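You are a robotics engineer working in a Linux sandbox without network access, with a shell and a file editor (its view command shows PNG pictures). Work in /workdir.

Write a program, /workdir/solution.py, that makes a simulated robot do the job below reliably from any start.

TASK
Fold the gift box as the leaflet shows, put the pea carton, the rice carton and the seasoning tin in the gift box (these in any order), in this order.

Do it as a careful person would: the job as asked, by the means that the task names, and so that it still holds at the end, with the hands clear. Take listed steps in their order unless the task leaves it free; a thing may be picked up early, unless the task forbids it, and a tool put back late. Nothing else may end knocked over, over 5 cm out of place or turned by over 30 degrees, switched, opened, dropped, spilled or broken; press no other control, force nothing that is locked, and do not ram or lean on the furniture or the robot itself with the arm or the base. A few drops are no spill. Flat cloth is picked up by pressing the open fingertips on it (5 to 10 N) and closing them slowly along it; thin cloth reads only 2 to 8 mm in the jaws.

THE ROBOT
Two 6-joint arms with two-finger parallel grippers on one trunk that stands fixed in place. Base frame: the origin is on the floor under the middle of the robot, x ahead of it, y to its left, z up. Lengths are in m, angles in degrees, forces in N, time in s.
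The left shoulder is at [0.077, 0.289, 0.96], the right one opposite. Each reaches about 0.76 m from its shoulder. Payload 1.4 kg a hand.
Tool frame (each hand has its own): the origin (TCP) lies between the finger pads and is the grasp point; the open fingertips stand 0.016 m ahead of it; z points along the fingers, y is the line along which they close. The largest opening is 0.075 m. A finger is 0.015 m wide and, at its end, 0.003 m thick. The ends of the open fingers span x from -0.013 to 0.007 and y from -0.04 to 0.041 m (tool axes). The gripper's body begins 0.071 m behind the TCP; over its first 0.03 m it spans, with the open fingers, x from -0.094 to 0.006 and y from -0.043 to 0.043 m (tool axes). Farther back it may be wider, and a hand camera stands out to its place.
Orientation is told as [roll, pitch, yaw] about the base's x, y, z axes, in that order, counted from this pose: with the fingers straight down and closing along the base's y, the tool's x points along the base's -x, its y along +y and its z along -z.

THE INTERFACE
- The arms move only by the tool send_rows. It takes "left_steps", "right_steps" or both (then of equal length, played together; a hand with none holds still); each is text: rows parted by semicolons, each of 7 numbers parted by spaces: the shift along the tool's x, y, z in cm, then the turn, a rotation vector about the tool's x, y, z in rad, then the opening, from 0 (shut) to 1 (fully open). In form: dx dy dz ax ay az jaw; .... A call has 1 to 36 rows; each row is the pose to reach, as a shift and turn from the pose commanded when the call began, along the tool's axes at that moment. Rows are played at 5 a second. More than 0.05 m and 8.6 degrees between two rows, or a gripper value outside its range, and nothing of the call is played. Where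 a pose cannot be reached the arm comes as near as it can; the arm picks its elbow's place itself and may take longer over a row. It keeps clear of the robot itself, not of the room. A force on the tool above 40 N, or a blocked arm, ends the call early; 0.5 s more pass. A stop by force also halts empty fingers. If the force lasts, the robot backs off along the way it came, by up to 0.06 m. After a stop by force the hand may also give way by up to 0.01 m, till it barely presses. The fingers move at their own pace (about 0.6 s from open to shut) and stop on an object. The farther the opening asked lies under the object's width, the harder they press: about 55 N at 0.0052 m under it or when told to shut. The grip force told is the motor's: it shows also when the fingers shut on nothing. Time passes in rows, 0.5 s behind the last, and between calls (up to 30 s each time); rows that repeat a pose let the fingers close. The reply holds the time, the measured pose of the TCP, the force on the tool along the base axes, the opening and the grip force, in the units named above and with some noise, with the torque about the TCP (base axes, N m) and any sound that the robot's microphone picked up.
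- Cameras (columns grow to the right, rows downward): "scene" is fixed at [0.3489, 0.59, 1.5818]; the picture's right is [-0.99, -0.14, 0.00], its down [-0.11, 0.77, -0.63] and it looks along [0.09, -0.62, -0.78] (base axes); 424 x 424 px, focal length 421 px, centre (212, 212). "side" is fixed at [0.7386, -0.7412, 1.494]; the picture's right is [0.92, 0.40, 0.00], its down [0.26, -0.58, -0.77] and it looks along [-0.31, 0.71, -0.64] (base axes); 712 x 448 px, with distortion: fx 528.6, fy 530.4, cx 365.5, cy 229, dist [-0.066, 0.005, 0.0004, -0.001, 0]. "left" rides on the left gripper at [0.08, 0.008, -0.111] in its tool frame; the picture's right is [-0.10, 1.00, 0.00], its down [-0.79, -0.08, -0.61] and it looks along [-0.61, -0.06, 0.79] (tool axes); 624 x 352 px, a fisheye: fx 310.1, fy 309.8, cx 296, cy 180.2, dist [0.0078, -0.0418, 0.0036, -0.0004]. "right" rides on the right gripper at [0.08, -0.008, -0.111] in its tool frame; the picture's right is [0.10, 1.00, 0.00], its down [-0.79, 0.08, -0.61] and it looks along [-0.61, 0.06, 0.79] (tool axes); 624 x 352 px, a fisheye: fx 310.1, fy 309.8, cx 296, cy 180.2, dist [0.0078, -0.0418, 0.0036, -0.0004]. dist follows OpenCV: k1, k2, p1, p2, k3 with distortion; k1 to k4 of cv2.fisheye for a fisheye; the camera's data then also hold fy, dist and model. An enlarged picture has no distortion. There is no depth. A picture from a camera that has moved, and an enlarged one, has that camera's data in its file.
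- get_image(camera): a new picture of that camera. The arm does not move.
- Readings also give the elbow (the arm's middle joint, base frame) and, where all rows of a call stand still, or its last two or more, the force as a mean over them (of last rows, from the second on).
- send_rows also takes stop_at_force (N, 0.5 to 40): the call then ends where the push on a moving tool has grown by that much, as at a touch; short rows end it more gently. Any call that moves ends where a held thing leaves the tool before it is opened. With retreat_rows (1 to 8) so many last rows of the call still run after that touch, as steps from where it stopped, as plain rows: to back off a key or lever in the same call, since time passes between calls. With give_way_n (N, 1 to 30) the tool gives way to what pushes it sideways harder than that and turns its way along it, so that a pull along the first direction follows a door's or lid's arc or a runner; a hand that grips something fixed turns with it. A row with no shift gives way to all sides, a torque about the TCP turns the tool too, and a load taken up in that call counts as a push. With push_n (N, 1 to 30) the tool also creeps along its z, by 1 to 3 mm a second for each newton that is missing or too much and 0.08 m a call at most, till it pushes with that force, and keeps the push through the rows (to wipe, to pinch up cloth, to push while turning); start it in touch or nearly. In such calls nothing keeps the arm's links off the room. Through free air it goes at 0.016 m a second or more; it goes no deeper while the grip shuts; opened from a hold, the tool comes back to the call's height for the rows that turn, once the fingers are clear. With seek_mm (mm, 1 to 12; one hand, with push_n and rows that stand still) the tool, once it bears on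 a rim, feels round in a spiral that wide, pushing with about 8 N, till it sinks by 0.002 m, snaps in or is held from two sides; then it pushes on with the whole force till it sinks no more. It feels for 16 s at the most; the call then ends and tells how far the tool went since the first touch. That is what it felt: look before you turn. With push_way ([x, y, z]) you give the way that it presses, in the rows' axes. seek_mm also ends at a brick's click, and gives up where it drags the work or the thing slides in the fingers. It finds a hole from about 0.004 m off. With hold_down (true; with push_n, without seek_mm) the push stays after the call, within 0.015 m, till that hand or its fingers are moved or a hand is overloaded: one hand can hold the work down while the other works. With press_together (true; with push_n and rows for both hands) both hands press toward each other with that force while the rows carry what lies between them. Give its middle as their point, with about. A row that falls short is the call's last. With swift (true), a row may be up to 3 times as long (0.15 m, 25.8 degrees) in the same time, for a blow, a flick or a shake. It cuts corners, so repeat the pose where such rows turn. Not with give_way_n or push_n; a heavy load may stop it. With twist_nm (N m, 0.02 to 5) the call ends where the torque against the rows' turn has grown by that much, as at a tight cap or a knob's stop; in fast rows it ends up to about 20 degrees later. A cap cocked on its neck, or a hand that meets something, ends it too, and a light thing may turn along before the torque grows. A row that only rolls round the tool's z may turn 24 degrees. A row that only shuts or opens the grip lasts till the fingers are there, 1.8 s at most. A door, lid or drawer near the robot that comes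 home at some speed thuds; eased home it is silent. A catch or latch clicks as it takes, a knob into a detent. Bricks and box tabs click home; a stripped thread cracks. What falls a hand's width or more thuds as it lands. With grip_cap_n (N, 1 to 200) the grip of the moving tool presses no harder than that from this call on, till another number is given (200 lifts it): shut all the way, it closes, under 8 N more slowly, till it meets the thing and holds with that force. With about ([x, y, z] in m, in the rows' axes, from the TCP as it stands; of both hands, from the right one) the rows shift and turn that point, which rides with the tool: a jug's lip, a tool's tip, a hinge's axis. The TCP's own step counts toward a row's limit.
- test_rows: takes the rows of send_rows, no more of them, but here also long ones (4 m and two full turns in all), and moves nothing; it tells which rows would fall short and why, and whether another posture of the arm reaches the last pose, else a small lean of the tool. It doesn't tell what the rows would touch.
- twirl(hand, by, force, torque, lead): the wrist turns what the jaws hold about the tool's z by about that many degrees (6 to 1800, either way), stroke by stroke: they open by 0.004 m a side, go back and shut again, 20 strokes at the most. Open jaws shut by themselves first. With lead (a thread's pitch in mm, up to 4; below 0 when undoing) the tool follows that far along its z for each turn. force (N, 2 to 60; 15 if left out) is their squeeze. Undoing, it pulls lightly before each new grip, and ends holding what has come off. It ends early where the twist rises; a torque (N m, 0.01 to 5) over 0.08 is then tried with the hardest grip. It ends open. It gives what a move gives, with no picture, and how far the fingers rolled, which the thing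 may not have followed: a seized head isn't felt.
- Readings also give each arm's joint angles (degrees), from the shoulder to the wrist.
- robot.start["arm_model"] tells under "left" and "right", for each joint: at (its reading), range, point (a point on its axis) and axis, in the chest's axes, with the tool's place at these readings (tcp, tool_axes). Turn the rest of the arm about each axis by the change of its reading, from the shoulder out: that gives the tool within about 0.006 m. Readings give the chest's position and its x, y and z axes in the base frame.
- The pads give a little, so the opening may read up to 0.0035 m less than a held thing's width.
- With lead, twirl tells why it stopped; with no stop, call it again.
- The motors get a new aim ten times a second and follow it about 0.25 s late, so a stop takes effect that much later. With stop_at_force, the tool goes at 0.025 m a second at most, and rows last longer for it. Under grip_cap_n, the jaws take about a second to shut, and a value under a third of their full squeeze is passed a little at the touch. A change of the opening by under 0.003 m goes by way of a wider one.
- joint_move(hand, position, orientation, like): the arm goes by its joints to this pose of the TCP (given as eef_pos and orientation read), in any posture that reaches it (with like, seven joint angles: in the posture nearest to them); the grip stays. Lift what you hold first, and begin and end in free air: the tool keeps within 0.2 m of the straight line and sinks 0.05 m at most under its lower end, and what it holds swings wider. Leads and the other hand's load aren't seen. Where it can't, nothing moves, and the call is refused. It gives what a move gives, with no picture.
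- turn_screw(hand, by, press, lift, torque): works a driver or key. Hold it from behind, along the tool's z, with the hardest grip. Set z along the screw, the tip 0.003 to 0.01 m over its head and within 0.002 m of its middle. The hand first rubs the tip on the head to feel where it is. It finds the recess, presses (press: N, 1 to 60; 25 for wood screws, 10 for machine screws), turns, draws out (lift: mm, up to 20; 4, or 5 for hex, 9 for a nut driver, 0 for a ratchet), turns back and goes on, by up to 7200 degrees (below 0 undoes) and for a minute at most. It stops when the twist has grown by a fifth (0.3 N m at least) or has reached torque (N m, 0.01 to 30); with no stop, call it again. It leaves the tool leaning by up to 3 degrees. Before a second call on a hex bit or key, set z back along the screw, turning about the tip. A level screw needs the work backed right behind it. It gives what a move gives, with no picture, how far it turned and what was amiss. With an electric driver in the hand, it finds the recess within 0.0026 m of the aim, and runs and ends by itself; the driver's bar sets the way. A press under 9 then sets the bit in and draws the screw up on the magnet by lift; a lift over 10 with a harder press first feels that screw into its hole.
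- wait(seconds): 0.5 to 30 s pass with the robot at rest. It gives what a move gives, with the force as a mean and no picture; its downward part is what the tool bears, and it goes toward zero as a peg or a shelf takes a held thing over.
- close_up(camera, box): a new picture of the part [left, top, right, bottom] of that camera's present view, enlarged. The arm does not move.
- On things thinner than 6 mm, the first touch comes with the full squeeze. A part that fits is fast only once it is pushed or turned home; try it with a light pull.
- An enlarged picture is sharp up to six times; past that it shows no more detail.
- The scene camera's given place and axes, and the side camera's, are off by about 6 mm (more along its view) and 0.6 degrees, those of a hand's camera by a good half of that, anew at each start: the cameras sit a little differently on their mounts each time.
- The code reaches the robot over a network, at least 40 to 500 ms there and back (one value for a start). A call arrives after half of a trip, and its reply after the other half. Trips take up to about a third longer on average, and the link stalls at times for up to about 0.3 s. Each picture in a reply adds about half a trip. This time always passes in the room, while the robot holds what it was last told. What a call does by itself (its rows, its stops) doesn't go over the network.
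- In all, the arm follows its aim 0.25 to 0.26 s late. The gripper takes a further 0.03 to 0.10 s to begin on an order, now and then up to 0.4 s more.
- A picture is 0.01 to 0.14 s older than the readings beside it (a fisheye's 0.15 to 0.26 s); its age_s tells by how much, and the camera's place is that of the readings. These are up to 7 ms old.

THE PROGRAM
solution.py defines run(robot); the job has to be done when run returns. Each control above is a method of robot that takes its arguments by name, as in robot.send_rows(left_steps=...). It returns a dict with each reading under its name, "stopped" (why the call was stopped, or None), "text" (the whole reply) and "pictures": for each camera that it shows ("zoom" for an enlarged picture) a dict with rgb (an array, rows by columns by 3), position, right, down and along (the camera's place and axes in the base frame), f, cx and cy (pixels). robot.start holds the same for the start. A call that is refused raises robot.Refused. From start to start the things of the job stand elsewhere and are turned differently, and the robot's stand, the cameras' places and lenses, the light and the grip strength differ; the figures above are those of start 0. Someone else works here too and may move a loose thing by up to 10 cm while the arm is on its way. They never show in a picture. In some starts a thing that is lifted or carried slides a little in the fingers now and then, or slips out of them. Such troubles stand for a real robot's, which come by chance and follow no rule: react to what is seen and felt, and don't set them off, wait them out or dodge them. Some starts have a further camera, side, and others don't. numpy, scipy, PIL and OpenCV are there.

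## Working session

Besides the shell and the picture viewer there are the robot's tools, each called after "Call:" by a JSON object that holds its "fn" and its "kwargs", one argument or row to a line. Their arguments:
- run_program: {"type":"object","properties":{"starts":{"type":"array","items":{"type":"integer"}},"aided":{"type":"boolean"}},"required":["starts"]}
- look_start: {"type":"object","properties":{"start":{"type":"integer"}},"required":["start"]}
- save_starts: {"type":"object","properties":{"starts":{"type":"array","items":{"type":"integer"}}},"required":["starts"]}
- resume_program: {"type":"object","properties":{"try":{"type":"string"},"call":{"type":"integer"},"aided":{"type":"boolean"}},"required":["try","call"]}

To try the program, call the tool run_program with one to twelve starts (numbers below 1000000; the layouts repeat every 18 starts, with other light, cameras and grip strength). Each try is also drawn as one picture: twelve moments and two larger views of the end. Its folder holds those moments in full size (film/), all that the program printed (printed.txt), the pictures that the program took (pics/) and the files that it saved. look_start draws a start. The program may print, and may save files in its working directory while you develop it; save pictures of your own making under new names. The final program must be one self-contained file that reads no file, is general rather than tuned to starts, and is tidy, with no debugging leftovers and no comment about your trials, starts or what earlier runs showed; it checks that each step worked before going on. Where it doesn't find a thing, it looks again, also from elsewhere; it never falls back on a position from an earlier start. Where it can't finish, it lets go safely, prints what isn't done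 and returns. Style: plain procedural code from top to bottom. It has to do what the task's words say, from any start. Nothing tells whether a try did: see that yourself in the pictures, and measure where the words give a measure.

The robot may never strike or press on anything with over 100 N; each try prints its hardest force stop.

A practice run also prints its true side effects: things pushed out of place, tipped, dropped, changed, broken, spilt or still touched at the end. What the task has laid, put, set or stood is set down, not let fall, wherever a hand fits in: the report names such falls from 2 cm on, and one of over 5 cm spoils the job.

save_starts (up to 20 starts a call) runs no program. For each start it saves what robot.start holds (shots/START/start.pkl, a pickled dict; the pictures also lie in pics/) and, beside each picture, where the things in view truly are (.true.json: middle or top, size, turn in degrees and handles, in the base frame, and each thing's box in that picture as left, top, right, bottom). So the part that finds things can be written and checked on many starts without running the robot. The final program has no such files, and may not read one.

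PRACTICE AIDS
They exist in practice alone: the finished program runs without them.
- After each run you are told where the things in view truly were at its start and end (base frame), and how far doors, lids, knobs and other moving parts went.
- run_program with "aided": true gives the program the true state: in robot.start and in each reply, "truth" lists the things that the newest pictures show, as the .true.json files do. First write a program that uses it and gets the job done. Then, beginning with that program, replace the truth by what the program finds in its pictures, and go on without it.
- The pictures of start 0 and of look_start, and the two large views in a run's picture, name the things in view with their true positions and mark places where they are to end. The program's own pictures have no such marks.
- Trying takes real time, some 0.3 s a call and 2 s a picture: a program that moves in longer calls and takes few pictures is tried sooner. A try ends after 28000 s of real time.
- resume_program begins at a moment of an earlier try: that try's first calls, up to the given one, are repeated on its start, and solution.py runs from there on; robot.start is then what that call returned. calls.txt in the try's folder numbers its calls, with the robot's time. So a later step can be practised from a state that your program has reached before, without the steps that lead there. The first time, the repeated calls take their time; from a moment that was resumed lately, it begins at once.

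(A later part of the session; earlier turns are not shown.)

```bash
cd /workdir && cat src/a_base.py
```

```text
"""Fold the gift box as its leaflet shows, then set the two cartons and the tin in it.

Lengths are in mm, angles in degrees, poses are 4 x 4 matrices. The box frame lies on the table
under the middle of the box's floor, with Y along the box and Z up.
"""
from types import SimpleNamespace

import cv2
import numpy as np
from scipy.spatial.transform import Rotation

HANDS = ('left', 'right')
OPEN = 75.0                                     # widest opening of the jaws
TIP = np.array([0.0, 0.0, 16.0])                # between the fingertips, in the tool frame
UP = np.array([0.0, 0.0, 1.0])
DOWN = np.diag([-1.0, 1.0, -1.0])               # tool axes at roll = pitch = yaw = 0
JOINTS = [0, 1, 3, 4, 5, 6]                     # the joints that move, of the seven that are read
STIFFNESS = np.array([80, 80, 80, 10, 10, 10])  # of those joints, N m / rad

S = SimpleNamespace()                           # the robot and what is known of the scene
inv = np.linalg.inv


class Trouble(Exception):
    """A step did not work, even after retries."""


# ---------------------------------------------------------------- geometry

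def vec(*values):
    return np.array(values, float)


def sin(angle):
    return np.sin(np.radians(angle))


def cos(angle):
    return np.cos(np.radians(angle))


def wrap(angle, period=360):
    return (angle + period / 2) % period - period / 2


def spin(axis, angle):
    """Rotation matrix about 'x', 'y' or 'z'."""
    i, j = {'x': (1, 2), 'y': (2, 0), 'z': (0, 1)}[axis]
    R = np.eye(3)
    R[i, i] = R[j, j] = cos(angle)
    R[j, i], R[i, j] = sin(angle), -sin(angle)
    return R


def frame(R=None, p=(0, 0, 0)):
    T = np.eye(4)
    T[:3, 3] = p
    if R is not None:
        T[:3, :3] = R
    return T


def shift(x=0, y=0, z=0):
    return frame(p=(x, y, z))


def turn(axis, angle):
    return frame(spin(axis, angle))


def apply(T, points):
    return np.asarray(points, float) @ T[:3, :3].T + T[:3, 3]


def about(R, pivot):
    return frame(R, pivot - R @ pivot)


def rotvec(R):
    return Rotation.from_matrix(R).as_rotvec(degrees=True)


def rotmat(v):
    return Rotation.from_rotvec(v, degrees=True).as_matrix()


def heading(T):
    """Direction of a level frame's Y axis, counted from the base's x."""
    return np.degrees(np.arctan2(T[1, 1], T[0, 1]))


def level_frame(x, y, direction):
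    return frame(spin('z', direction - 90), (x, y, S.table))


# ---------------------------------------------------------------- arm model

def forward(hand, q):
    """Tool pose and Jacobian (mm and rad for each rad) at these joint angles."""
    model = S.model[hand]
    T = shift(*S.chest)
    points, axes = [], []
    for joint, angle in zip(JOINTS, q):
        point, axis = 1000 * vec(*model['point'][joint]), vec(*model['axis'][joint])
        axis /= np.linalg.norm(axis)
        points.append(apply(T, point))
        axes.append(T[:3, :3] @ axis)
        T = T @ about(rotmat(axis * (angle - model['at'][joint])), point)
    T = T @ frame(rotmat(rotvec(np.array(model['tool_axes']).T)), 1000 * vec(*model['tcp']))
    return T, np.vstack([np.cross(axes, T[:3, 3] - points).T, np.transpose(axes)])


def joints_for(hand, T):
    q = vec(*S.reply[hand + '_joint angles'])[JOINTS]
    scale = vec(.001, .001, .001, 1, 1, 1)
    for _ in range(40):
        now, J = forward(hand, q)
        error = np.r_[T[:3, 3] - now[:3, 3], np.radians(rotvec(T[:3, :3] @ now[:3, :3].T))] * scale
        if np.abs(error).max() < 1e-5:
            break
        J = J * scale[:, None]
        step = np.degrees(np.linalg.solve(J.T @ J + 1e-5 * np.eye(6), J.T @ error))
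        q += step * min(1, 20 / np.abs(step).max())
    return q


def room(hand, *poses):
    """The least distance of a joint from its limits in these poses; below 0 if out of reach or at the trunk."""
    limits, least = np.array(S.model[hand]['range'])[JOINTS], 99
    for T in poses:
        q = joints_for(hand, T)
        if np.abs(forward(hand, q)[0] - T).max() > 0.05:
            return -99
        camera, wrist = apply(T, [(80, 0, -111), (-44, 0, -131)])[:, 0]
        least = min(least, *wrap(q) - limits[:, 0], *limits[:, 1] - wrap(q), camera - 180, wrist - 230)
    return least


def loaded(hand, T, force, at=TIP):
    """The command that makes the soft arm, standing at T, exert this force at a point of the tool."""
    q = joints_for(hand, T)
    torque = forward(hand, q)[1].T @ np.r_[force, np.cross(T[:3, :3] @ at, force)] / 1000
    return forward(hand, q + np.degrees(torque / STIFFNESS))[0]


# ---------------------------------------------------------------- moving

def measured(hand):
    R = Rotation.from_euler('xyz', S.reply[hand + '_orientation'], degrees=True).as_matrix()
    return frame(R @ DOWN, 1000 * vec(*S.reply[hand + '_eef_pos']))


def opening(hand):
    return 1000 * S.reply[hand + '_opening']


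def take_reply(reply):
    S.reply = reply
    dbg_reply(reply)
    S.clicks += sum(line.count('click') for line in reply['text'].splitlines() if line.startswith('heard'))
    if reply.get('stopped'):
        S.aim = {hand: measured(hand) for hand in HANDS}
    return reply.get('stopped')


def wait(seconds):
    take_reply(S.robot.wait(seconds=seconds))


def travel(hand, goal):
    """Through free air, by the joints. The hand leans about its fingertips where the pose is out of reach."""
    leans = [vec(x, y, 0) for x in range(-30, 31, 10) for y in range(-30, 31, 10)]
    for lean in sorted(leans, key=np.linalg.norm):
        T = about(rotmat(lean), apply(goal, TIP)) @ goal
        if room(hand, T) > 1:
            angles = Rotation.from_matrix(T[:3, :3] @ DOWN).as_euler('xyz', degrees=True)
            try:
                reply = S.robot.joint_move(hand=hand, position=(T[:3, 3] / 1000).tolist(), orientation=angles.tolist())
            except S.robot.Refused:
                dbg('refused %s %s %s room %.0f' % (hand, T[:3, 3], angles, room(hand, T)))
                continue
            if lean.any(): dbg('leaned %s %s' % (lean, T[:3, 3]))  # dbg
            S.aim[hand] = T
            return take_reply(reply)
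    raise Trouble('the %s hand cannot get where it should' % hand)


def move(hand, *poses, jaw=None, step=25, rate=7, rest=0, **options):
    """Straight through these poses, in rows of at most step mm and rate degrees. Tells why it stopped.

    jaw is one opening, or one for each pose."""
    poses = poses or [S.aim[hand]]
    rows, last = [], S.aim[hand]
    for T, width in zip(poses, np.broadcast_to(S.jaw[hand] if jaw is None else jaw, len(poses))):
        way, twist = T[:3, 3] - last[:3, 3], rotvec(last[:3, :3].T @ T[:3, :3])
        count = int(max(np.linalg.norm(way) / step, np.linalg.norm(twist) / rate) - 1e-6) + 1
        rows += [(frame(last[:3, :3] @ rotmat(twist * k / count), last[:3, 3] + way * k / count), width)
                 for k in range(1, count + 1)]
        last = T
    rows += rows[-1:] * rest
    for first in range(0, len(rows), 36):
        part = rows[first:first + 36]
        steps = [(inv(S.aim[hand]) @ T, width) for T, width in part]
        text = ';'.join(' '.join('%.4f' % v for v in (*D[:3, 3] / 10, *np.radians(rotvec(D[:3, :3])), width / OPEN))
                        for D, width in steps)
        S.aim[hand], S.jaw[hand] = part[-1]
        stopped = take_reply(S.robot.send_rows(**{hand + '_steps': text}, **options))
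        if stopped:
            return stopped
    return None


def arrive(hand, T, **options):
    """Move to T in free air and take out what the soft joints lag behind."""
    stopped = move(hand, T, **options)
    if not stopped:
        now = measured(hand)
        way, twist = T[:3, 3] - now[:3, 3], rotvec(T[:3, :3] @ now[:3, :3].T)
        if 1 < np.linalg.norm(way) < 15:
            stopped = move(hand, frame(rotmat(0.7 * twist) @ T[:3, :3], T[:3, 3] + 0.8 * way))
    return stopped


def grip(hand, force=200):
    move(hand, jaw=0, grip_cap_n=force)
    return opening(hand)


def spread(hand, width=OPEN):
    if S.jaw[hand] != width:
        move(hand, jaw=width, grip_cap_n=200)


def relax(hand):
    """Take the load off a hand where it stands."""
    move(hand, measured(hand), step=10, rate=3)


def rise(hand, height):
    move(hand, shift(z=height) @ S.aim[hand])


# ---------------------------------------------------------------- poses in the box frame

def axes(closing, lean=0, pitch=0):
    """Fingers down with the tool's y heading this way from the box's X; lean lifts the +y finger."""
    return spin('z', closing - 90) @ spin('x', lean) @ DOWN @ spin('y', pitch)


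def finger(side, width):
    """The inner face of one fingertip, in the tool frame."""
    return TIP + vec(0, side * width / 2, 0)


def command(hand, T):
    """What the arm has to read when its tool truly is at T."""
    return frame(S.tilt[hand].T @ T[:3, :3], apply(T, TIP) + UP * S.height_error[hand]) @ shift(*-TIP)


def actual(hand):
    """Where the tool truly is."""
    T = measured(hand)
    return frame(S.tilt[hand] @ T[:3, :3], apply(T, TIP) - UP * S.height_error[hand]) @ shift(*-TIP)


def in_box(hand):
    return inv(S.box) @ actual(hand)


def pose(hand, point, R, at=TIP, force=None):
    """The command that puts a point of the tool at a point of the box frame, pressing with a force."""
    T = command(hand, S.box @ frame(R, point) @ shift(*-at))
    return T if force is None else loaded(hand, T, S.box[:3, :3] @ force, at)


def press(hand, at, force):
    """Press straight down with a point of the tool, from the pose in which the hand now stands."""
    return move(hand, loaded(hand, measured(hand), -UP * force, at), step=6, rate=3, rest=1)


def land(hand, point, R, force, at=TIP):
    """Set both fingertips down, the point between them here, and let the wrist settle on them."""
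    arrive(hand, pose(hand, point + UP * 10, R))
    move(hand, pose(hand, point, R), pose(hand, point, R, force=-UP * force), step=6, rate=3)
    press(hand, at, force)
    dbg('land2', hand)
    error = apply(in_box(hand), TIP)[2] - point[2]
    if not -22 < error < 12:
        raise Trouble('the %s hand did not come down where it should' % hand)
    S.height_error[hand] += error
    return in_box(hand)
```

```bash
cd /workdir && cat src/e_ends.py src/g_main.py
```

```text
# ---------------------------------------------------------------- moving the box by a wall

def swap_ends():
    """Count the box's sides and ends from the other end."""
    S.box = S.box @ turn('z', 180)
    S.angles = {(name[0], *(-side for side in name[1:])): angle for name, angle in S.angles.items()}


def free_walls():
    """How unsure the long walls' angles are; a closed end holds them upright."""
    return {('wall', s): 3 for s in SIDES if max(S.angles['end', e] for e in SIDES) < 75}


def take_wall(hand, s, along, R, height=28):
    point = vec(s * (HALF_WIDTH + height / np.tan(np.radians(S.angles['wall', s]))), along, height)
    travel(hand, pose(hand, point, R, TIP + UP * 70))
    move(hand, pose(hand, point, R, TIP + UP * 35), jaw=50)
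    arrive(hand, pose(hand, point, R), step=12)
    width = grip(hand)
    dbg('take', hand)
    if not 1 < width < 6:
        raise Trouble('the %s hand missed the wall' % hand)


def let_go(hand, width=30):
    relax(hand)
    spread(hand, width)
    move(hand, S.aim[hand] @ shift(z=-70))


def carry(goal):
    """Slide the box to a pose by one long wall, turning it where its flaps have room."""
    hand = 'left'
    release()

    def path(twist):
        stops = [S.box, goal]
        if abs(twist) > 60:
            stops[1:1] = [level_frame(*S.turning_spot, heading(S.box) + share * twist) for share in (0.25, 0.5, 0.75)]
        return [between(start, end, share) for start, end in zip(stops, stops[1:])
                for share in np.linspace(0, 1, int(abs(wrap(heading(end) - heading(start))) / 7) + 2)[1:]]

    def space(s, R, twist):
        return room(hand, *[box @ frame(R, (s * HALF_WIDTH, 0, 45)) for box in [S.box, *path(twist)[::-4]]])

    twist = wrap(heading(goal) - heading(S.box))
    s, R, twist = max([(s, axes(closing), way) for s in SIDES if S.angles['wall', s] > 60 for closing in (0, 180)
                       for way in (twist, twist - 360 * np.sign(twist)) if abs(way) < 200], key=lambda way: space(*way))
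    dbg('carry s %d twist %.0f room %.0f' % (s, twist, space(s, R, twist)))
    spread(hand)
    sight(hand, vec(0, 0, 120), R, free_walls())
    take_wall(hand, s, 0, R)
    held = inv(S.box) @ S.aim[hand]
    move(hand, *[box @ held for box in path(twist)], step=18)
    arrive(hand, S.aim[hand])
    S.box = goal
    dbg('carried', hand)
    let_go(hand)


def hold():
    """At the bench the right hand takes the near wall and keeps the box down, for the left to work on its far end."""
    for _ in range(3):
        if S.holding:
            return
        if apart(S.box, S.bench) > 40:
            carry(S.bench)
        travel('left', pose('left', vec(0, 200, 150), axes(90)))
        spread('right')
        sight('right', vec(-30, -200, 135), axes(180), free_walls())
        if apart(S.box, S.bench) > 40:
            park('right')
            continue
        take_wall('right', -1, -55, axes(180, 0, -30))
        press('right', TIP, 8)
        dbg('held', 'right')
        S.holding = True
    if not S.holding:
        raise Trouble('the box does not stay where it is put')


def park(hand):
    x, y, yaw = {'left': (330, 430, 0), 'right': (320, -300, 0)}[hand]
    travel(hand, frame(spin('z', yaw) @ DOWN, (x, y, S.table + 220)))


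def release():
    if S.holding:
        S.holding = False
        let_go('right')
        park('right')


# ---------------------------------------------------------------- the ears and the ends

def look_at_ears():
    """Measure the far ears from beyond them, where they stand out against the table unless they are in."""
    ears = [('ear', s, 1) for s in SIDES]
    guesses = [{}] + [{ear: angle} for ear in ears for angle in (75, 0) if abs(angle - S.angles[ear]) > 30]
    loose = {**{ear: 6 for ear in ears if S.angles[ear] < 80}, **{('wall', s): 2 for s in SIDES}}
    spread('left')
    sight('left', vec(0, 165, 120), axes(0), loose, guesses)


def fold_ear(s):
    """Take an ear between the jaws, swing it in as far as it goes and hold it there till the crease has set."""
    hand, lever, height = 'left', 42, 31
    angle = S.angles['ear', s, 1]
    first, hinge = max(angle, 5), vec(s * HALF_WIDTH, EAR_HINGE, height)
    R = lambda a: axes(90 - 90 * s + s * min(a, 163))
    swung = lambda a: pose(hand, hinge + lever * vec(-s * sin(a), cos(a), 0), R(a))
    lean = s * height / np.tan(np.radians(S.angles['wall', s]))
    spot = hinge + vec(lean - s * lever * sin(angle), lever * cos(angle), 0)
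    travel(hand, pose(hand, spot + UP * 60, R(first)))
    move(hand, pose(hand, spot + UP * 35, R(first)), jaw=50)
    arrive(hand, pose(hand, spot, R(first)), step=12)
    move(hand, swung(first), jaw=0, step=5, rest=3, grip_cap_n=200)
    dbg('ear', hand)
    if opening(hand) > 1:
        move(hand, *map(swung, np.linspace(first, 178, int((178 - first) / 6.5) + 2)))
        wait(6)
        dbg('ear over', hand, 'right')
    if opening(hand) > 1:
        move(hand, *map(swung, np.linspace(170, 90, 13)))
        S.angles['ear', s, 1] = 90
    else:
        S.angles['ear', s, 1] = min(angle + 40, 75)
    spread(hand, 25)
    rise(hand, 70)


def fold_ears():
    hold()
    for _ in range(7):
        look_at_ears()
        out = [s for s in SIDES if S.angles['ear', s, 1] < 80]
        if not out:
            return
        fold_ear(out[0])
    raise Trouble('an ear does not stay in')


def at_flap(side, y, z, lean, width=0, force=(0, 0)):
    """The left hand's command with one fingertip (-1 the inner, 1 the outer) here, pushing inward and down."""
    return pose('left', vec(0, y, z), axes(90, -lean, -max(0, lean - 25)), finger(side, width), -vec(0, *force))


def push_upright(side, width, stages):
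    """Swing the outer end wall up against the ears; where it stops tells where the end of the box is.

    A stage is the fingertip's angle and radius about the hinge, the hand's lean and its push."""
    move('left', *[at_flap(side, HALF_LENGTH + r * cos(a), r * sin(a), lean, width, (push, 0))
                   for a, r, lean, push in stages], step=10, rest=1)
    dbg('upright', 'left')
    offset = apply(in_box('left'), finger(side, width))[1] - (HALF_LENGTH + (4.5 if side < 0 else 1.5))
    if abs(offset) > 25:
        raise Trouble('the end flap does not come upright')
    S.box = S.box @ shift(y=offset)


def sweep(*stages):
    """Lead the inner fingertip through stages of y, z, lean, opening, inward push and downward push."""
    move('left', *[at_flap(-1, y, z, lean, width, force) for y, z, lean, width, *force in stages],
         jaw=[stage[3] for stage in stages], step=6, grip_cap_n=200)
    dbg('swept', 'left')


def lift_flap():
    """Tip the box up to get the shut fingers under the flap, raise it, open the jaws and bend it over."""
    hand = 'left'
    reach = np.interp(S.angles['top', 1] + S.angles['inner', 1], [25, 60], [90, 46])
    spread(hand, 0)
    travel(hand, at_flap(-1, 255, 60, 42))
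    arrive(hand, at_flap(-1, 250, 24, 42), step=15)
    down, held = measured('right'), S.aim['right']
    move('right', down, shift(z=24) @ about(rotmat(11 * S.box[:3, 0]), apply(down, TIP)) @ down, step=12, rest=1)
    dbg('lifted', hand, 'right')
    stopped = move(hand, at_flap(-1, HALF_LENGTH + reach - 3, 24, 42), step=12)
    dbg('under', hand, 'right')
    move('right', down, held, step=8)
    dbg('lowered', hand, 'right')
    if stopped:
        raise Trouble('the fingers do not get under the end flap')
    arc = ((28, 86, 42, 1), (40, 82, 42, 1.5), (55, 72, 36, 2.5), (70, 54, 22, 4), (84, 42, 10, 7))
    push_upright(-1, 0, [(a, min(r, reach), lean, push) for a, r, lean, push in arc])
    sweep((118, 52, 10, 0, 4, 0), (117, 56, 11, 15, 4, 0), (116, 62, 12, 30, 3, 0), (114, 70, 13, 45, 3, 0),
          (111, 78, 14, 60, 3, 0))
    sweep((102, 85, 15, 60, 3, 1), (92, 81, 18, 60, 3, 2), (85, 74, 20, 60, 2.5, 3), (80, 64, 18, 60, 1.5, 4))


def catch_flap():
    """Take a flap that has been rolled but has sprung open between the jaws."""
    hand, width = 'left', 60
    spread(hand, width)
    start = at_flap(1, 178, 24, 42, width)
    travel(hand, start @ shift(z=-60))
    move(hand, start, step=12)
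    push_upright(1, width, ((40, 44, 42, 1), (55, 43, 42, 2), (70, 42, 38, 4), (86, 40, 32, 7)))
    sweep((62, 63, 22, width, 4, 2))


def lock_end():
    """Close the jaws on the double wall low down, and slide the pads down it to take the tabs into their slots."""
    hand = 'left'
    sweep((78, 61, 16, 50, 2, 4), (78, 58, 14, 40, 3, 4), (77, 48, 8, 36, 4, 4), (80, 35, 0, 36, 4, 3), (83, 25, 0, 32, 3, 2))
    for height in (13, 9, 17):
        sweep((87, height + 4, 0, 32, 1, 2), (91, height, 0, 26, 0, 2))
        width = grip(hand)
        dbg('squeezed', hand)
        if not 7 < width < 18:
            raise Trouble('the jaws are not round the double wall')
        S.box = S.box @ shift(y=apply(in_box(hand), TIP)[1] - (HALF_LENGTH + 1.5 - width / 2))
        if width < 11:
            move(hand, at_flap(-1, 109.5, height, 0, force=(0, 24)), jaw=0, step=5, rest=2, grip_cap_n=12)
            dbg('pushed', hand)
            move(hand, rest=4, grip_cap_n=8)
            relax(hand)
        if S.clicks:
            break
    spread(hand, 30)
    dbg('open', hand)
    rise(hand, 90)


def seat_end():
    """Press the top of the double wall with both fingertips, over the tabs."""
    hand, R, at = 'left', axes(0), TIP - vec(3, 0, 0)
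    travel(hand, pose(hand, vec(0, 108, 90), R, at))
    arrive(hand, pose(hand, vec(0, 108, 70), R, at), jaw=70)
    move(hand, *[pose(hand, vec(0, 108, 56), R, at, -UP * force) for force in (4, 10, 16, 20)], step=4, rest=1)
    dbg('top', hand)
    relax(hand)
    rise(hand, 60)


def close_end():
    """Roll the end wall over the ears till both its tabs have clicked home."""
    folds = [(kind, 1) for kind in ('end', 'top', 'inner')]
    shut, *shapes = [dict(zip(folds, angles)) for angles in ((90, 87, 93), (0, 0, 0), (0, 60, 5), (45, 15, 5), (50, 45, 55))]
    for tries_left in (3, 2, 1, 0):
        hold()
        spread('left')
        sight('left', vec(-30, 125, 130), axes(90), {fold: 5 for fold in folds}, [shut] * bool(S.clicks) + shapes)
        if S.angles['end', 1] > 75 and S.clicks >= min(2, tries_left):
            S.angles.update({**shut, **{('wall', s): 89 for s in SIDES}})
            S.clicks = 0
            return
        if not tries_left:
            raise Trouble('the tabs of an end wall have not clicked home')
        if S.angles['inner', 1] < 30:
            lift_flap()
        else:
            catch_flap()
        S.angles.update({('ear', s, 1): 90 for s in SIDES})
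        lock_end()
        if S.clicks:
            seat_end()


# ---------------------------------------------------------------- the job

def back_off():
    """Let go and lift both hands clear."""
    S.holding = False
    for hand in HANDS:
        relax(hand)
        spread(hand, np.clip(opening(hand) + 12, 30, OPEN))
        if measured(hand)[2, 3] < S.table + 150:
            move(hand, S.aim[hand] @ shift(z=-50), shift(z=50) @ S.aim[hand] @ shift(z=-50))
    for hand in HANDS:
        park(hand)


def attempt(step, *arguments):
    """Do a step; where it fails, back off and begin it again."""
    for tries_left in (2, 1, 0):
        try:
            return step(*arguments)
        except (Trouble, S.robot.Refused) as trouble:
            dbg('TROUBLE %s: %s' % (step.__name__, trouble), *HANDS)
            back_off()
            if not tries_left:
                raise


def fold_box():
    attempt(survey_table)
    calibrate_mount('right')
    survey_goods(GOODS)
    park('right')
    S.bench = clear_pose(max(345, S.table_edge + 70), 235, 88)
    dbg('bench %s' % S.bench[:2, 3])
    attempt(raise_wall, 1, 156)
    attempt(raise_wall, -1, 140)
    dbg_save()
    for _ in SIDES:
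        swap_ends()
        release()
        attempt(fold_ears)
        dbg_save()
    attempt(close_end)
    dbg_save()
    release()
    swap_ends()
    attempt(close_end)
    release()
    dbg_save()


def pack_box():
    survey_goods(GOODS)
    park('right')
    attempt(carry, clear_pose(max(350, S.table_edge + 120), 70, 145))
    park('left')
    dbg_save()
    packed = set()
    for _ in range(3):
        for name in GOODS:
            if name not in packed and (name in S.goods or survey_goods([name])):
                attempt(pack, name)
        packed = check_packed()
        if len(packed) == len(GOODS):
            break
    park('right')
    dbg('packed %s' % packed, 'right')
```

```bash
cd /workdir && cat src/b_model.py
```

```text
# ---------------------------------------------------------------- the box and how it looks

HALF_WIDTH, HALF_LENGTH, WALL, CARD = 69, 113, 53, 3
EAR_HINGE = 110
SIDES = (1, -1)
WOOD = np.array([0.2, -0.33])                   # the table's tint in white light
CREASES = ([(kind, s) for kind in ('wall', 'end', 'top', 'inner') for s in SIDES]
           + [('ear', s, e) for s in SIDES for e in SIDES])


def rectangle(x0, x1, y0, y1):
    return [(x0, y0), (x1, y0), (x1, y1), (x0, y1)]


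def panels(angles):
    """The frame (in the box frame) and the outline of every panel at these crease angles."""
    floor = shift(z=CARD / 2)
    parts = [(floor, rectangle(-HALF_WIDTH, HALF_WIDTH, -HALF_LENGTH, HALF_LENGTH))]
    for s in SIDES:
        wall = floor @ np.diag([s, 1, 1, 1]) @ shift(HALF_WIDTH) @ turn('y', -angles['wall', s])
        parts.append((wall, rectangle(0, WALL, -EAR_HINGE, EAR_HINGE)))
        for e in SIDES:
            ear = wall @ np.diag([1, e, 1, 1]) @ shift(y=EAR_HINGE) @ turn('x', angles['ear', s, e])
            parts.append((ear, [(4.5, 0), (51.6, 0), (49.6, 37), (37, 64), (5, 64)]))
        end = floor @ np.diag([1, s, 1, 1]) @ shift(y=HALF_LENGTH) @ turn('x', angles['end', s])
        top = end @ shift(y=WALL) @ turn('x', angles['top', s])
        inner = top @ shift(y=7) @ turn('x', angles['inner', s])
        parts += [(end, rectangle(-HALF_WIDTH, HALF_WIDTH, 0, WALL)), (top, rectangle(-66, 66, 0, 7)),
                  (inner, [(-66, 0), (66, 0), (64, 51), (-64, 51)])]
    return [(T, np.array(outline, float)) for T, outline in parts]


def pixels(picture, points):
    """Where points, given in the camera's frame, show in its picture."""
    x, y, z = np.moveaxis(points, -1, 0)
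    if picture.get('model') == 'fisheye':
        radius = np.hypot(x, y) + 1e-9
        theta = np.arctan2(radius, z)
        bent = theta * np.polyval([*picture['dist'][::-1], 1], theta ** 2)
        u, v = np.where(theta < 1.3, bent, 9) / radius * np.array([x, y])
    else:
        u, v = np.array([x, y]) / np.maximum(z, 1e-3)
        if 'dist' in picture:
            k1, k2, p1, p2, k3 = picture['dist']
            r2 = np.minimum(u * u + v * v, 3)
            gain = np.polyval([k3, k2, k1, 1], r2)
            u, v = (u * gain + 2 * p1 * u * v + p2 * (r2 + 2 * u * u),
                    v * gain + 2 * p2 * u * v + p1 * (r2 + 2 * v * v))
    return np.stack([picture['cx'] + picture['f'] * u, picture['cy'] + picture.get('fy', picture['f']) * v], -1) - 0.5


def colours(picture, uv):
    """Smoothed colours at pixel positions (a grid of them); nan outside the picture."""
    uv = np.clip(uv, -9, 9999).astype(np.float32)
    return cv2.remap(picture['smooth'], uv[..., 0], uv[..., 1], cv2.INTER_LINEAR, borderValue=(np.nan,) * 3)


def redness(rgb):
    """About 0.65 on the card and 0 or less on wood and on grey, in sun and shade."""
    return np.log(rgb[..., 0] * rgb[..., 2] / rgb[..., 1] ** 2)


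def tint(rgb):
    return np.log(rgb[..., [0, 2]] / rgb[..., 1:2])


def prepare(camera, picture):
    R = rotmat(rotvec(np.array([picture['right'], picture['down'], picture['along']]).T))
    place = frame(R, 1000 * vec(*picture['position'])) @ shift(*S.mount.get(camera, ()))
    smooth = (cv2.GaussianBlur(picture['rgb'].astype(np.float32), (0, 0), 0.7) + 4) * S.gains.get(camera, 1)
    red = smooth[redness(smooth) > 0.5]
    return dict(picture, pose=place, smooth=smooth, card=np.median(red, 0) if len(red) > 200 else vec(160, 60, 60))


def photograph(camera):
    reply = S.robot.get_image(camera=camera)
    dbg_reply(reply)
    return prepare(camera, reply['pictures'][camera])


def white_balance(picture):
    """The gains that give the table, the warmer half of what shows where it is, its usual colour."""
    x, y = np.meshgrid(np.arange(310, 520, 10), np.arange(-500, 500, 10))
    rgb = colours(picture, pixels(picture, apply(inv(picture['pose']), np.dstack([x, y, 0 * x + S.table]))))
    tints = tint(rgb[redness(rgb) < 0.25])
    warmth = tints[:, 0] - tints[:, 1]
    red, blue = np.exp(WOOD - np.median(tints[warmth >= np.median(warmth)], 0))
    return np.float32([red, 1, blue])


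def find_fingertip(picture, uv, side):
    """The pixel of the dark fingertip that is expected near uv; None without a light background."""
    u, v = np.round(uv).astype(int)
    patch = cv2.resize(picture['smooth'][v - 18:v + 44, u - 30:u + 31, 0], None, fx=4, fy=4,
                       interpolation=cv2.INTER_CUBIC)
    row, column = 4 * 54, 4 * (30 + 10 * side)
    dark = np.median(patch[row - 8:row + 8, column - 8:column + 8])
    light = np.median(patch[:40, 60:180])
    labels = cv2.connectedComponents((patch < (dark + light) / 2).astype(np.uint8))[1]
    rows, columns = np.nonzero(labels == labels[row, column])
    if light < 1.4 * dark or rows.min() < 4:
        return None
    return vec(u - 30, v - 18) + (vec(columns[rows < rows.min() + 12].mean(), rows.min()) + 0.5) / 4 - 0.5


def calibrate_mount(hand):
    """Find how the hand's camera sits from where it sees its own open fingertips."""
    if hand in S.mount:
        return
    picture = photograph(hand)
    tips = apply(inv(picture['pose']) @ measured(hand), [(6.2, 39.4 * side, 16) for side in SIDES])
    seen = [find_fingertip(picture, uv, side) for uv, side in zip(pixels(picture, tips), SIDES)]
    if any(uv is None for uv in seen):
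        return
    J = np.array([(pixels(picture, tips - e) - pixels(picture, tips)).ravel() for e in np.eye(3)]).T
    error = (np.array(seen) - pixels(picture, tips)).ravel()
    offset = np.linalg.solve(J.T @ J + np.eye(3) / 30, J.T @ error)
    dbg('mount %s %s %s' % (hand, offset.round(1), (J @ offset - error).round(1)))
    if np.abs(J @ offset - error).max() < 2 and np.linalg.norm(offset) < 18:
        S.mount[hand] = offset


def on_panels(parts, index, local):
    T = np.array([part[0] for part in parts])[index]
    return np.einsum('nij,nj->ni', T[:, :3, :3], local) + T[:, :3, 3]


def hits_card(parts, eye, points):
    """Whether the rays from the eye through these points meet any panel."""
    hit = np.zeros(len(points), bool)
    for T, outline in parts:
        start = apply(inv(T), eye)
        ray = apply(inv(T), points) - start
        edge = np.roll(outline, -1, 0) - outline
        for z in (-CARD / 2, 0, CARD / 2):
            reach = (z - start[2]) / np.where(abs(ray[:, 2]) < 1e-9, 1e-9, ray[:, 2])
            spot = (start[:2] + reach[:, None] * ray[:, :2])[:, None] - outline
            hit |= (reach > 0) & (edge[:, 0] * spot[..., 1] >= edge[:, 1] * spot[..., 0]).all(1)
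    return hit


def silhouette(picture, box, parts):
    """Points of the box's outline in a picture: panel, place on it, pixel, outward normal, weight."""
    view = inv(picture['pose']) @ box
    eye = inv(view)[:3, 3]
    rows = []
    for i, (T, outline) in enumerate(parts):
        own = apply(inv(T), eye)
        for p, q in zip(outline, np.roll(outline, -1, 0)):
            count = max(1, int(np.linalg.norm(q - p) / 5))
            along = (q - p) / np.linalg.norm(q - p)
            out = vec(along[1], -along[0])
            face = -np.sign(own[2] * (out @ (own[:2] - p)))
            rows += [(i, *(p + (k + 0.5) / count * (q - p)), face * CARD / 2, *along, 0, *out, face, np.sign(own[2]))
                     for k in range(count)]
    rows = np.array(rows)
    index, local = rows[:, 0].astype(int), rows[:, 1:4]
    points = on_panels(parts, index, local)
    along, out = (on_panels(parts, index, local + rows[:, k:k + 3]) - points for k in (4, 7))
    across = np.cross(along, points - eye)
    across *= (np.sign((across * out).sum(1)) / (np.linalg.norm(across, axis=1) + 1e-9))[:, None]
    pixel = np.linalg.norm(points - eye, axis=1, keepdims=True) / picture['f']
    keep = ~hits_card(parts, eye, points + across * pixel) & ~hits_card(parts, eye, points + 4 * across * pixel)
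    local[:, 2] = rows[:, 10] * CARD / 2        # the cut edges are brown: the red ends on the near face
    points = on_panels(parts, index, local)
    uv = pixels(picture, apply(view, points))
    tangent = pixels(picture, apply(view, points + along)) - uv
    length = np.linalg.norm(tangent, axis=1) + 1e-9
    normal = tangent[:, ::-1] * [1, -1] / length[:, None]
    normal *= np.sign(((pixels(picture, apply(view, points + across)) - uv) * normal).sum(1))[:, None]
    keep &= (uv > 3).all(1) & (uv < vec(*picture['rgb'].shape[1::-1]) - 4).all(1)
    return index[keep], local[keep], uv[keep], normal[keep], np.minimum(1, 1.25 * length[keep])


def find_edges(picture, uv, normal, reach):
    """How far along each normal the card's red ends on something lighter; nan where it does not."""
    steps = np.arange(-reach - 4, reach + 12.1)
    rgb = colours(picture, uv[:, None] + steps[None, :, None] * normal[:, None])
    k = np.arange(3, len(steps) - 12)
    goes_on = np.any([redness(rgb[:, k + d] + rgb[:, k + d + 1]) > 0.35 for d in (6, 8, 10)], 0)
    inside, outside = (rgb[:, k - 2] + rgb[:, k - 1]) / 2, (rgb[:, k + 2] + rgb[:, k + 3]) / 2
    before, after = ((rgb[:, k + d] - (inside + outside) / 2) @ [1, -2, 1] for d in (0, 1))
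    edge = ((redness(inside) > 0.4) & (redness(inside) - redness(outside) > 0.45) & (redness(outside) < 0.3)
            & (outside[..., 1] > 1.15 * inside[..., 1]) & (before >= 0) & (after < 0) & ~goes_on)
    at = np.where(edge, steps[k] + before / np.where(edge, before - after, 1), np.inf)
    nearest = at[np.arange(len(uv)), np.abs(at).argmin(1)]
    return np.where(np.isfinite(nearest), nearest, np.nan)


def fit_box(picture, box, angles, doubt, loose, pivot):
    """Fit the box's pose (doubt: x, y, z, roll, pitch, yaw) and its loose creases to a picture."""
    view = inv(picture['pose'])
    sigma = np.r_[doubt, list(loose.values())]
    x = np.zeros(len(sigma))

    def state(x):
        T = shift(*x[:3]) @ about(rotmat(np.r_[x[3:5], 0]), pivot) @ box @ turn('z', x[5])
        return T, {**angles, **{name: angles[name] + change for name, change in zip(loose, x[6:])}}

    for reach in (36, 30, 24, 18, 12, 8, 5, 3, 3):
        T, now = state(x)
        index, local, uv, normal, weight = silhouette(picture, T, panels(now))
        error = find_edges(picture, uv, normal, reach) if len(uv) else np.zeros(0)
        seen = ~np.isnan(error)
        if seen.sum() < 10:
            return None
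        index, local, uv, normal, weight, error = (v[seen] for v in (index, local, uv, normal, weight, error))
        J = []
        for nudge in 0.01 * np.eye(len(x)):
            T, now = state(x + nudge)
            moved = pixels(picture, apply(view @ T, on_panels(panels(now), index, local)))
            J.append(((moved - uv) * normal).sum(1) / 0.01)
        J, change, scale = np.transpose(J), np.zeros(len(x)), max(0.5, reach / 6)
        for width in scale * vec(3, 3, 1, 1, 1, 1):
            w = weight / (1 + ((error - J @ change) / width) ** 2) / (3 * scale) ** 2
            H = J.T @ (J * w[:, None]) + np.diag(sigma ** -2.0)
            change = np.linalg.solve(H, J.T @ (w * error) - x / sigma ** 2)
        x += change
    T, now = state(x)
    return SimpleNamespace(box=T, angles=now, matched=(abs(error) < 2).sum(), misfit=misfit(picture, T, panels(now)),
                           change=x, doubt=np.sqrt(np.diag(inv(H))))


def misfit(picture, box, parts):
    """The area that shows card where the model has none, or wood where it has some, as a share of the card."""
    view = inv(picture['pose']) @ box
    x, y = np.meshgrid(np.arange(-140, 141, 4), np.arange(-240, 241, 4))
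    ground = np.dstack([x, y, 0 * x])
    shown = card_evidence(picture, pixels(picture, apply(view, ground)))
    mouth = [(shift(z=WALL), np.array(rectangle(-HALF_WIDTH, HALF_WIDTH, -EAR_HINGE, EAR_HINGE)))]
    covered, within = (hits_card(some, inv(view)[:3, 3], ground.reshape(-1, 3)).reshape(x.shape) for some in (parts, mouth))
    return solid(np.where(covered, (shown == -1) & ~within, shown == 1)).sum() / ((shown == 1).sum() + 1)


def solid(mask):
    """A mask without its specks and thin lines."""
    return cv2.morphologyEx(mask.astype(np.uint8), cv2.MORPH_OPEN, np.ones((3, 3), np.uint8))


def card_evidence(picture, uv):
    """1 where pixels show the card, -1 where they show bare wood, else 0 (it may be hidden there)."""
    rgb = colours(picture, uv)
    red, green, blue = np.moveaxis(rgb / picture['card'], -1, 0)
    return (redness(rgb) > 0.45) * 1.0 - ((redness(rgb) < 0.2) & (green > 1.2) & (red > 0.58 * blue))


def search_box(pictures):
    """The level pose in which the box, folded as it now is, best covers the red in these pictures."""
    cell, margin = 6, 45
    x, y = np.meshgrid(np.arange(-150, S.leaflet + 210, cell), np.arange(-450, 900, cell), indexing='ij')
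    points = np.vstack([apply(T, np.c_[0.7 * outline + 0.3 * outline.mean(0), np.zeros(len(outline))])
                        for T, outline in panels(S.angles)]
                       + [[(u, v, CARD) for u in (-60, 0, 60) for v in (-100, -50, 0, 50, 100)]]
                       + [on_panels(panels(S.angles), [i] * 5, np.c_[[46] * 5, np.linspace(-80, 80, 5), [0] * 5])
                          for i in (1, 7)])
    layer = np.round(points[:, 2] / 12).astype(int)
    maps = {k: sum(card_evidence(p, pixels(p, apply(inv(p['pose']), np.dstack([x, y, 0 * x + S.table + 12 * k]))))
                   for p in pictures) for k in set(layer)}
    maps = {k: cv2.GaussianBlur(m, (0, 0), 1.2) for k, m in maps.items()}
    best = (-np.inf, None)
    for direction in heading(S.box) + np.arange(-88, 90, 4):
        steps = np.round(points @ spin('z', direction - 90).T / cell).astype(int)[:, :2] + margin
        score = sum(maps[k][i:i + len(x) - 2 * margin, j:j + x.shape[1] - 2 * margin] for k, (i, j) in zip(layer, steps))
        i, j = np.add(np.unravel_index(score.argmax(), score.shape), margin)
        if score.max() > best[0]:
            best = (score.max(), level_frame(x[i, j], y[i, j], direction))
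    return best[1] if best[0] > 0.3 * len(points) else None


def look(hand, loose={}, guesses=[{}], picture=None, near=None):
    """Measure the box, and with it the hand's own tilt and height error. None if it is not as thought.

    loose tells how unsure some crease angles are; guesses are other angles to begin from."""
    picture = picture or photograph(hand)
    tip = apply(measured(hand), TIP)
    start = about(S.tilt[hand].T, tip) @ shift(z=S.height_error[hand]) @ (S.box if near is None else near)
    fits = [fit_box(picture, start, {**S.angles, **guess}, [15, 15, 5, 2, 2, 5], loose, tip) for guess in guesses]
    merit = lambda fit: fit.matched * (1 - 5 * fit.misfit) + 4 * (fit is fits[0]) - 0.05 * apart(fit.box, start) ** 2
    fit = max(filter(None, fits), key=merit, default=None)
    dbg_fit(picture, fit, loose)
    if fit is None or fit.matched < 30 or fit.misfit > 0.04:
        return None
    S.tilt[hand] = rotmat(np.degrees(np.cross(fit.box[:3, 2], UP)))
    box = about(S.tilt[hand], tip) @ fit.box
    S.height_error[hand] = box[2, 3] - S.table
    S.box, S.angles = level_frame(*box[:2, 3], heading(box)), fit.angles
    return fit


def find_box(hand, loose={}, guesses=[{}], picture=None):
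    """Look for the box afresh, with the fixed cameras too."""
    picture = picture or photograph(hand)
    box = search_box([picture] + [photograph(camera) for camera in S.fixed_cameras])
    return None if box is None else look(hand, loose, guesses, picture, box)


def apart(a, b):
    """How far the ends of the box lie apart in two poses."""
    ends = [(0, HALF_LENGTH * e, 0) for e in SIDES]
    return np.linalg.norm(apply(a, ends) - apply(b, ends), axis=1).max()


def sight(hand, spot, R, loose={}, guesses=[{}]):
    """Hold the hand over this spot of the box and measure the box from there."""
    for lift in (0, 0, 50, 25):
        expected = S.box
        travel(hand, pose(hand, spot + UP * lift, R))
        if (look(hand, loose, guesses) or find_box(hand, loose, guesses)) and apart(expected, S.box) < 40:
            return
    raise Trouble('the box cannot be made out')


def begin(robot):
    S.robot, S.reply = robot, robot.start
    if 'left_eef_pos' not in S.reply: wait(0.5)  # dbg
    S.model = robot.start['arm_model']
    S.chest = 1000 * vec(*S.reply['chest position'])
    S.aim = {hand: measured(hand) for hand in HANDS}
    S.jaw = dict.fromkeys(HANDS, OPEN)
    S.tilt = dict.fromkeys(HANDS, np.eye(3))
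    S.height_error = dict.fromkeys(HANDS, 0.0)
    S.gains, S.mount, S.goods, S.clicks, S.holding = {}, {}, {}, 0, False
    S.angles = dict.fromkeys(CREASES, 0.0)
    S.table, S.leaflet = 740.0, 650
    S.box = level_frame(400, 200, 90)
    S.fixed_cameras = [name for name in ('scene', 'side') if name in robot.start['pictures']]
    S.fixed_cameras = ['scene']  # dbg
    for camera, picture in robot.start['pictures'].items():
        S.gains[camera] = white_balance(prepare(camera, picture))
    dbg_reply(robot.start)
```

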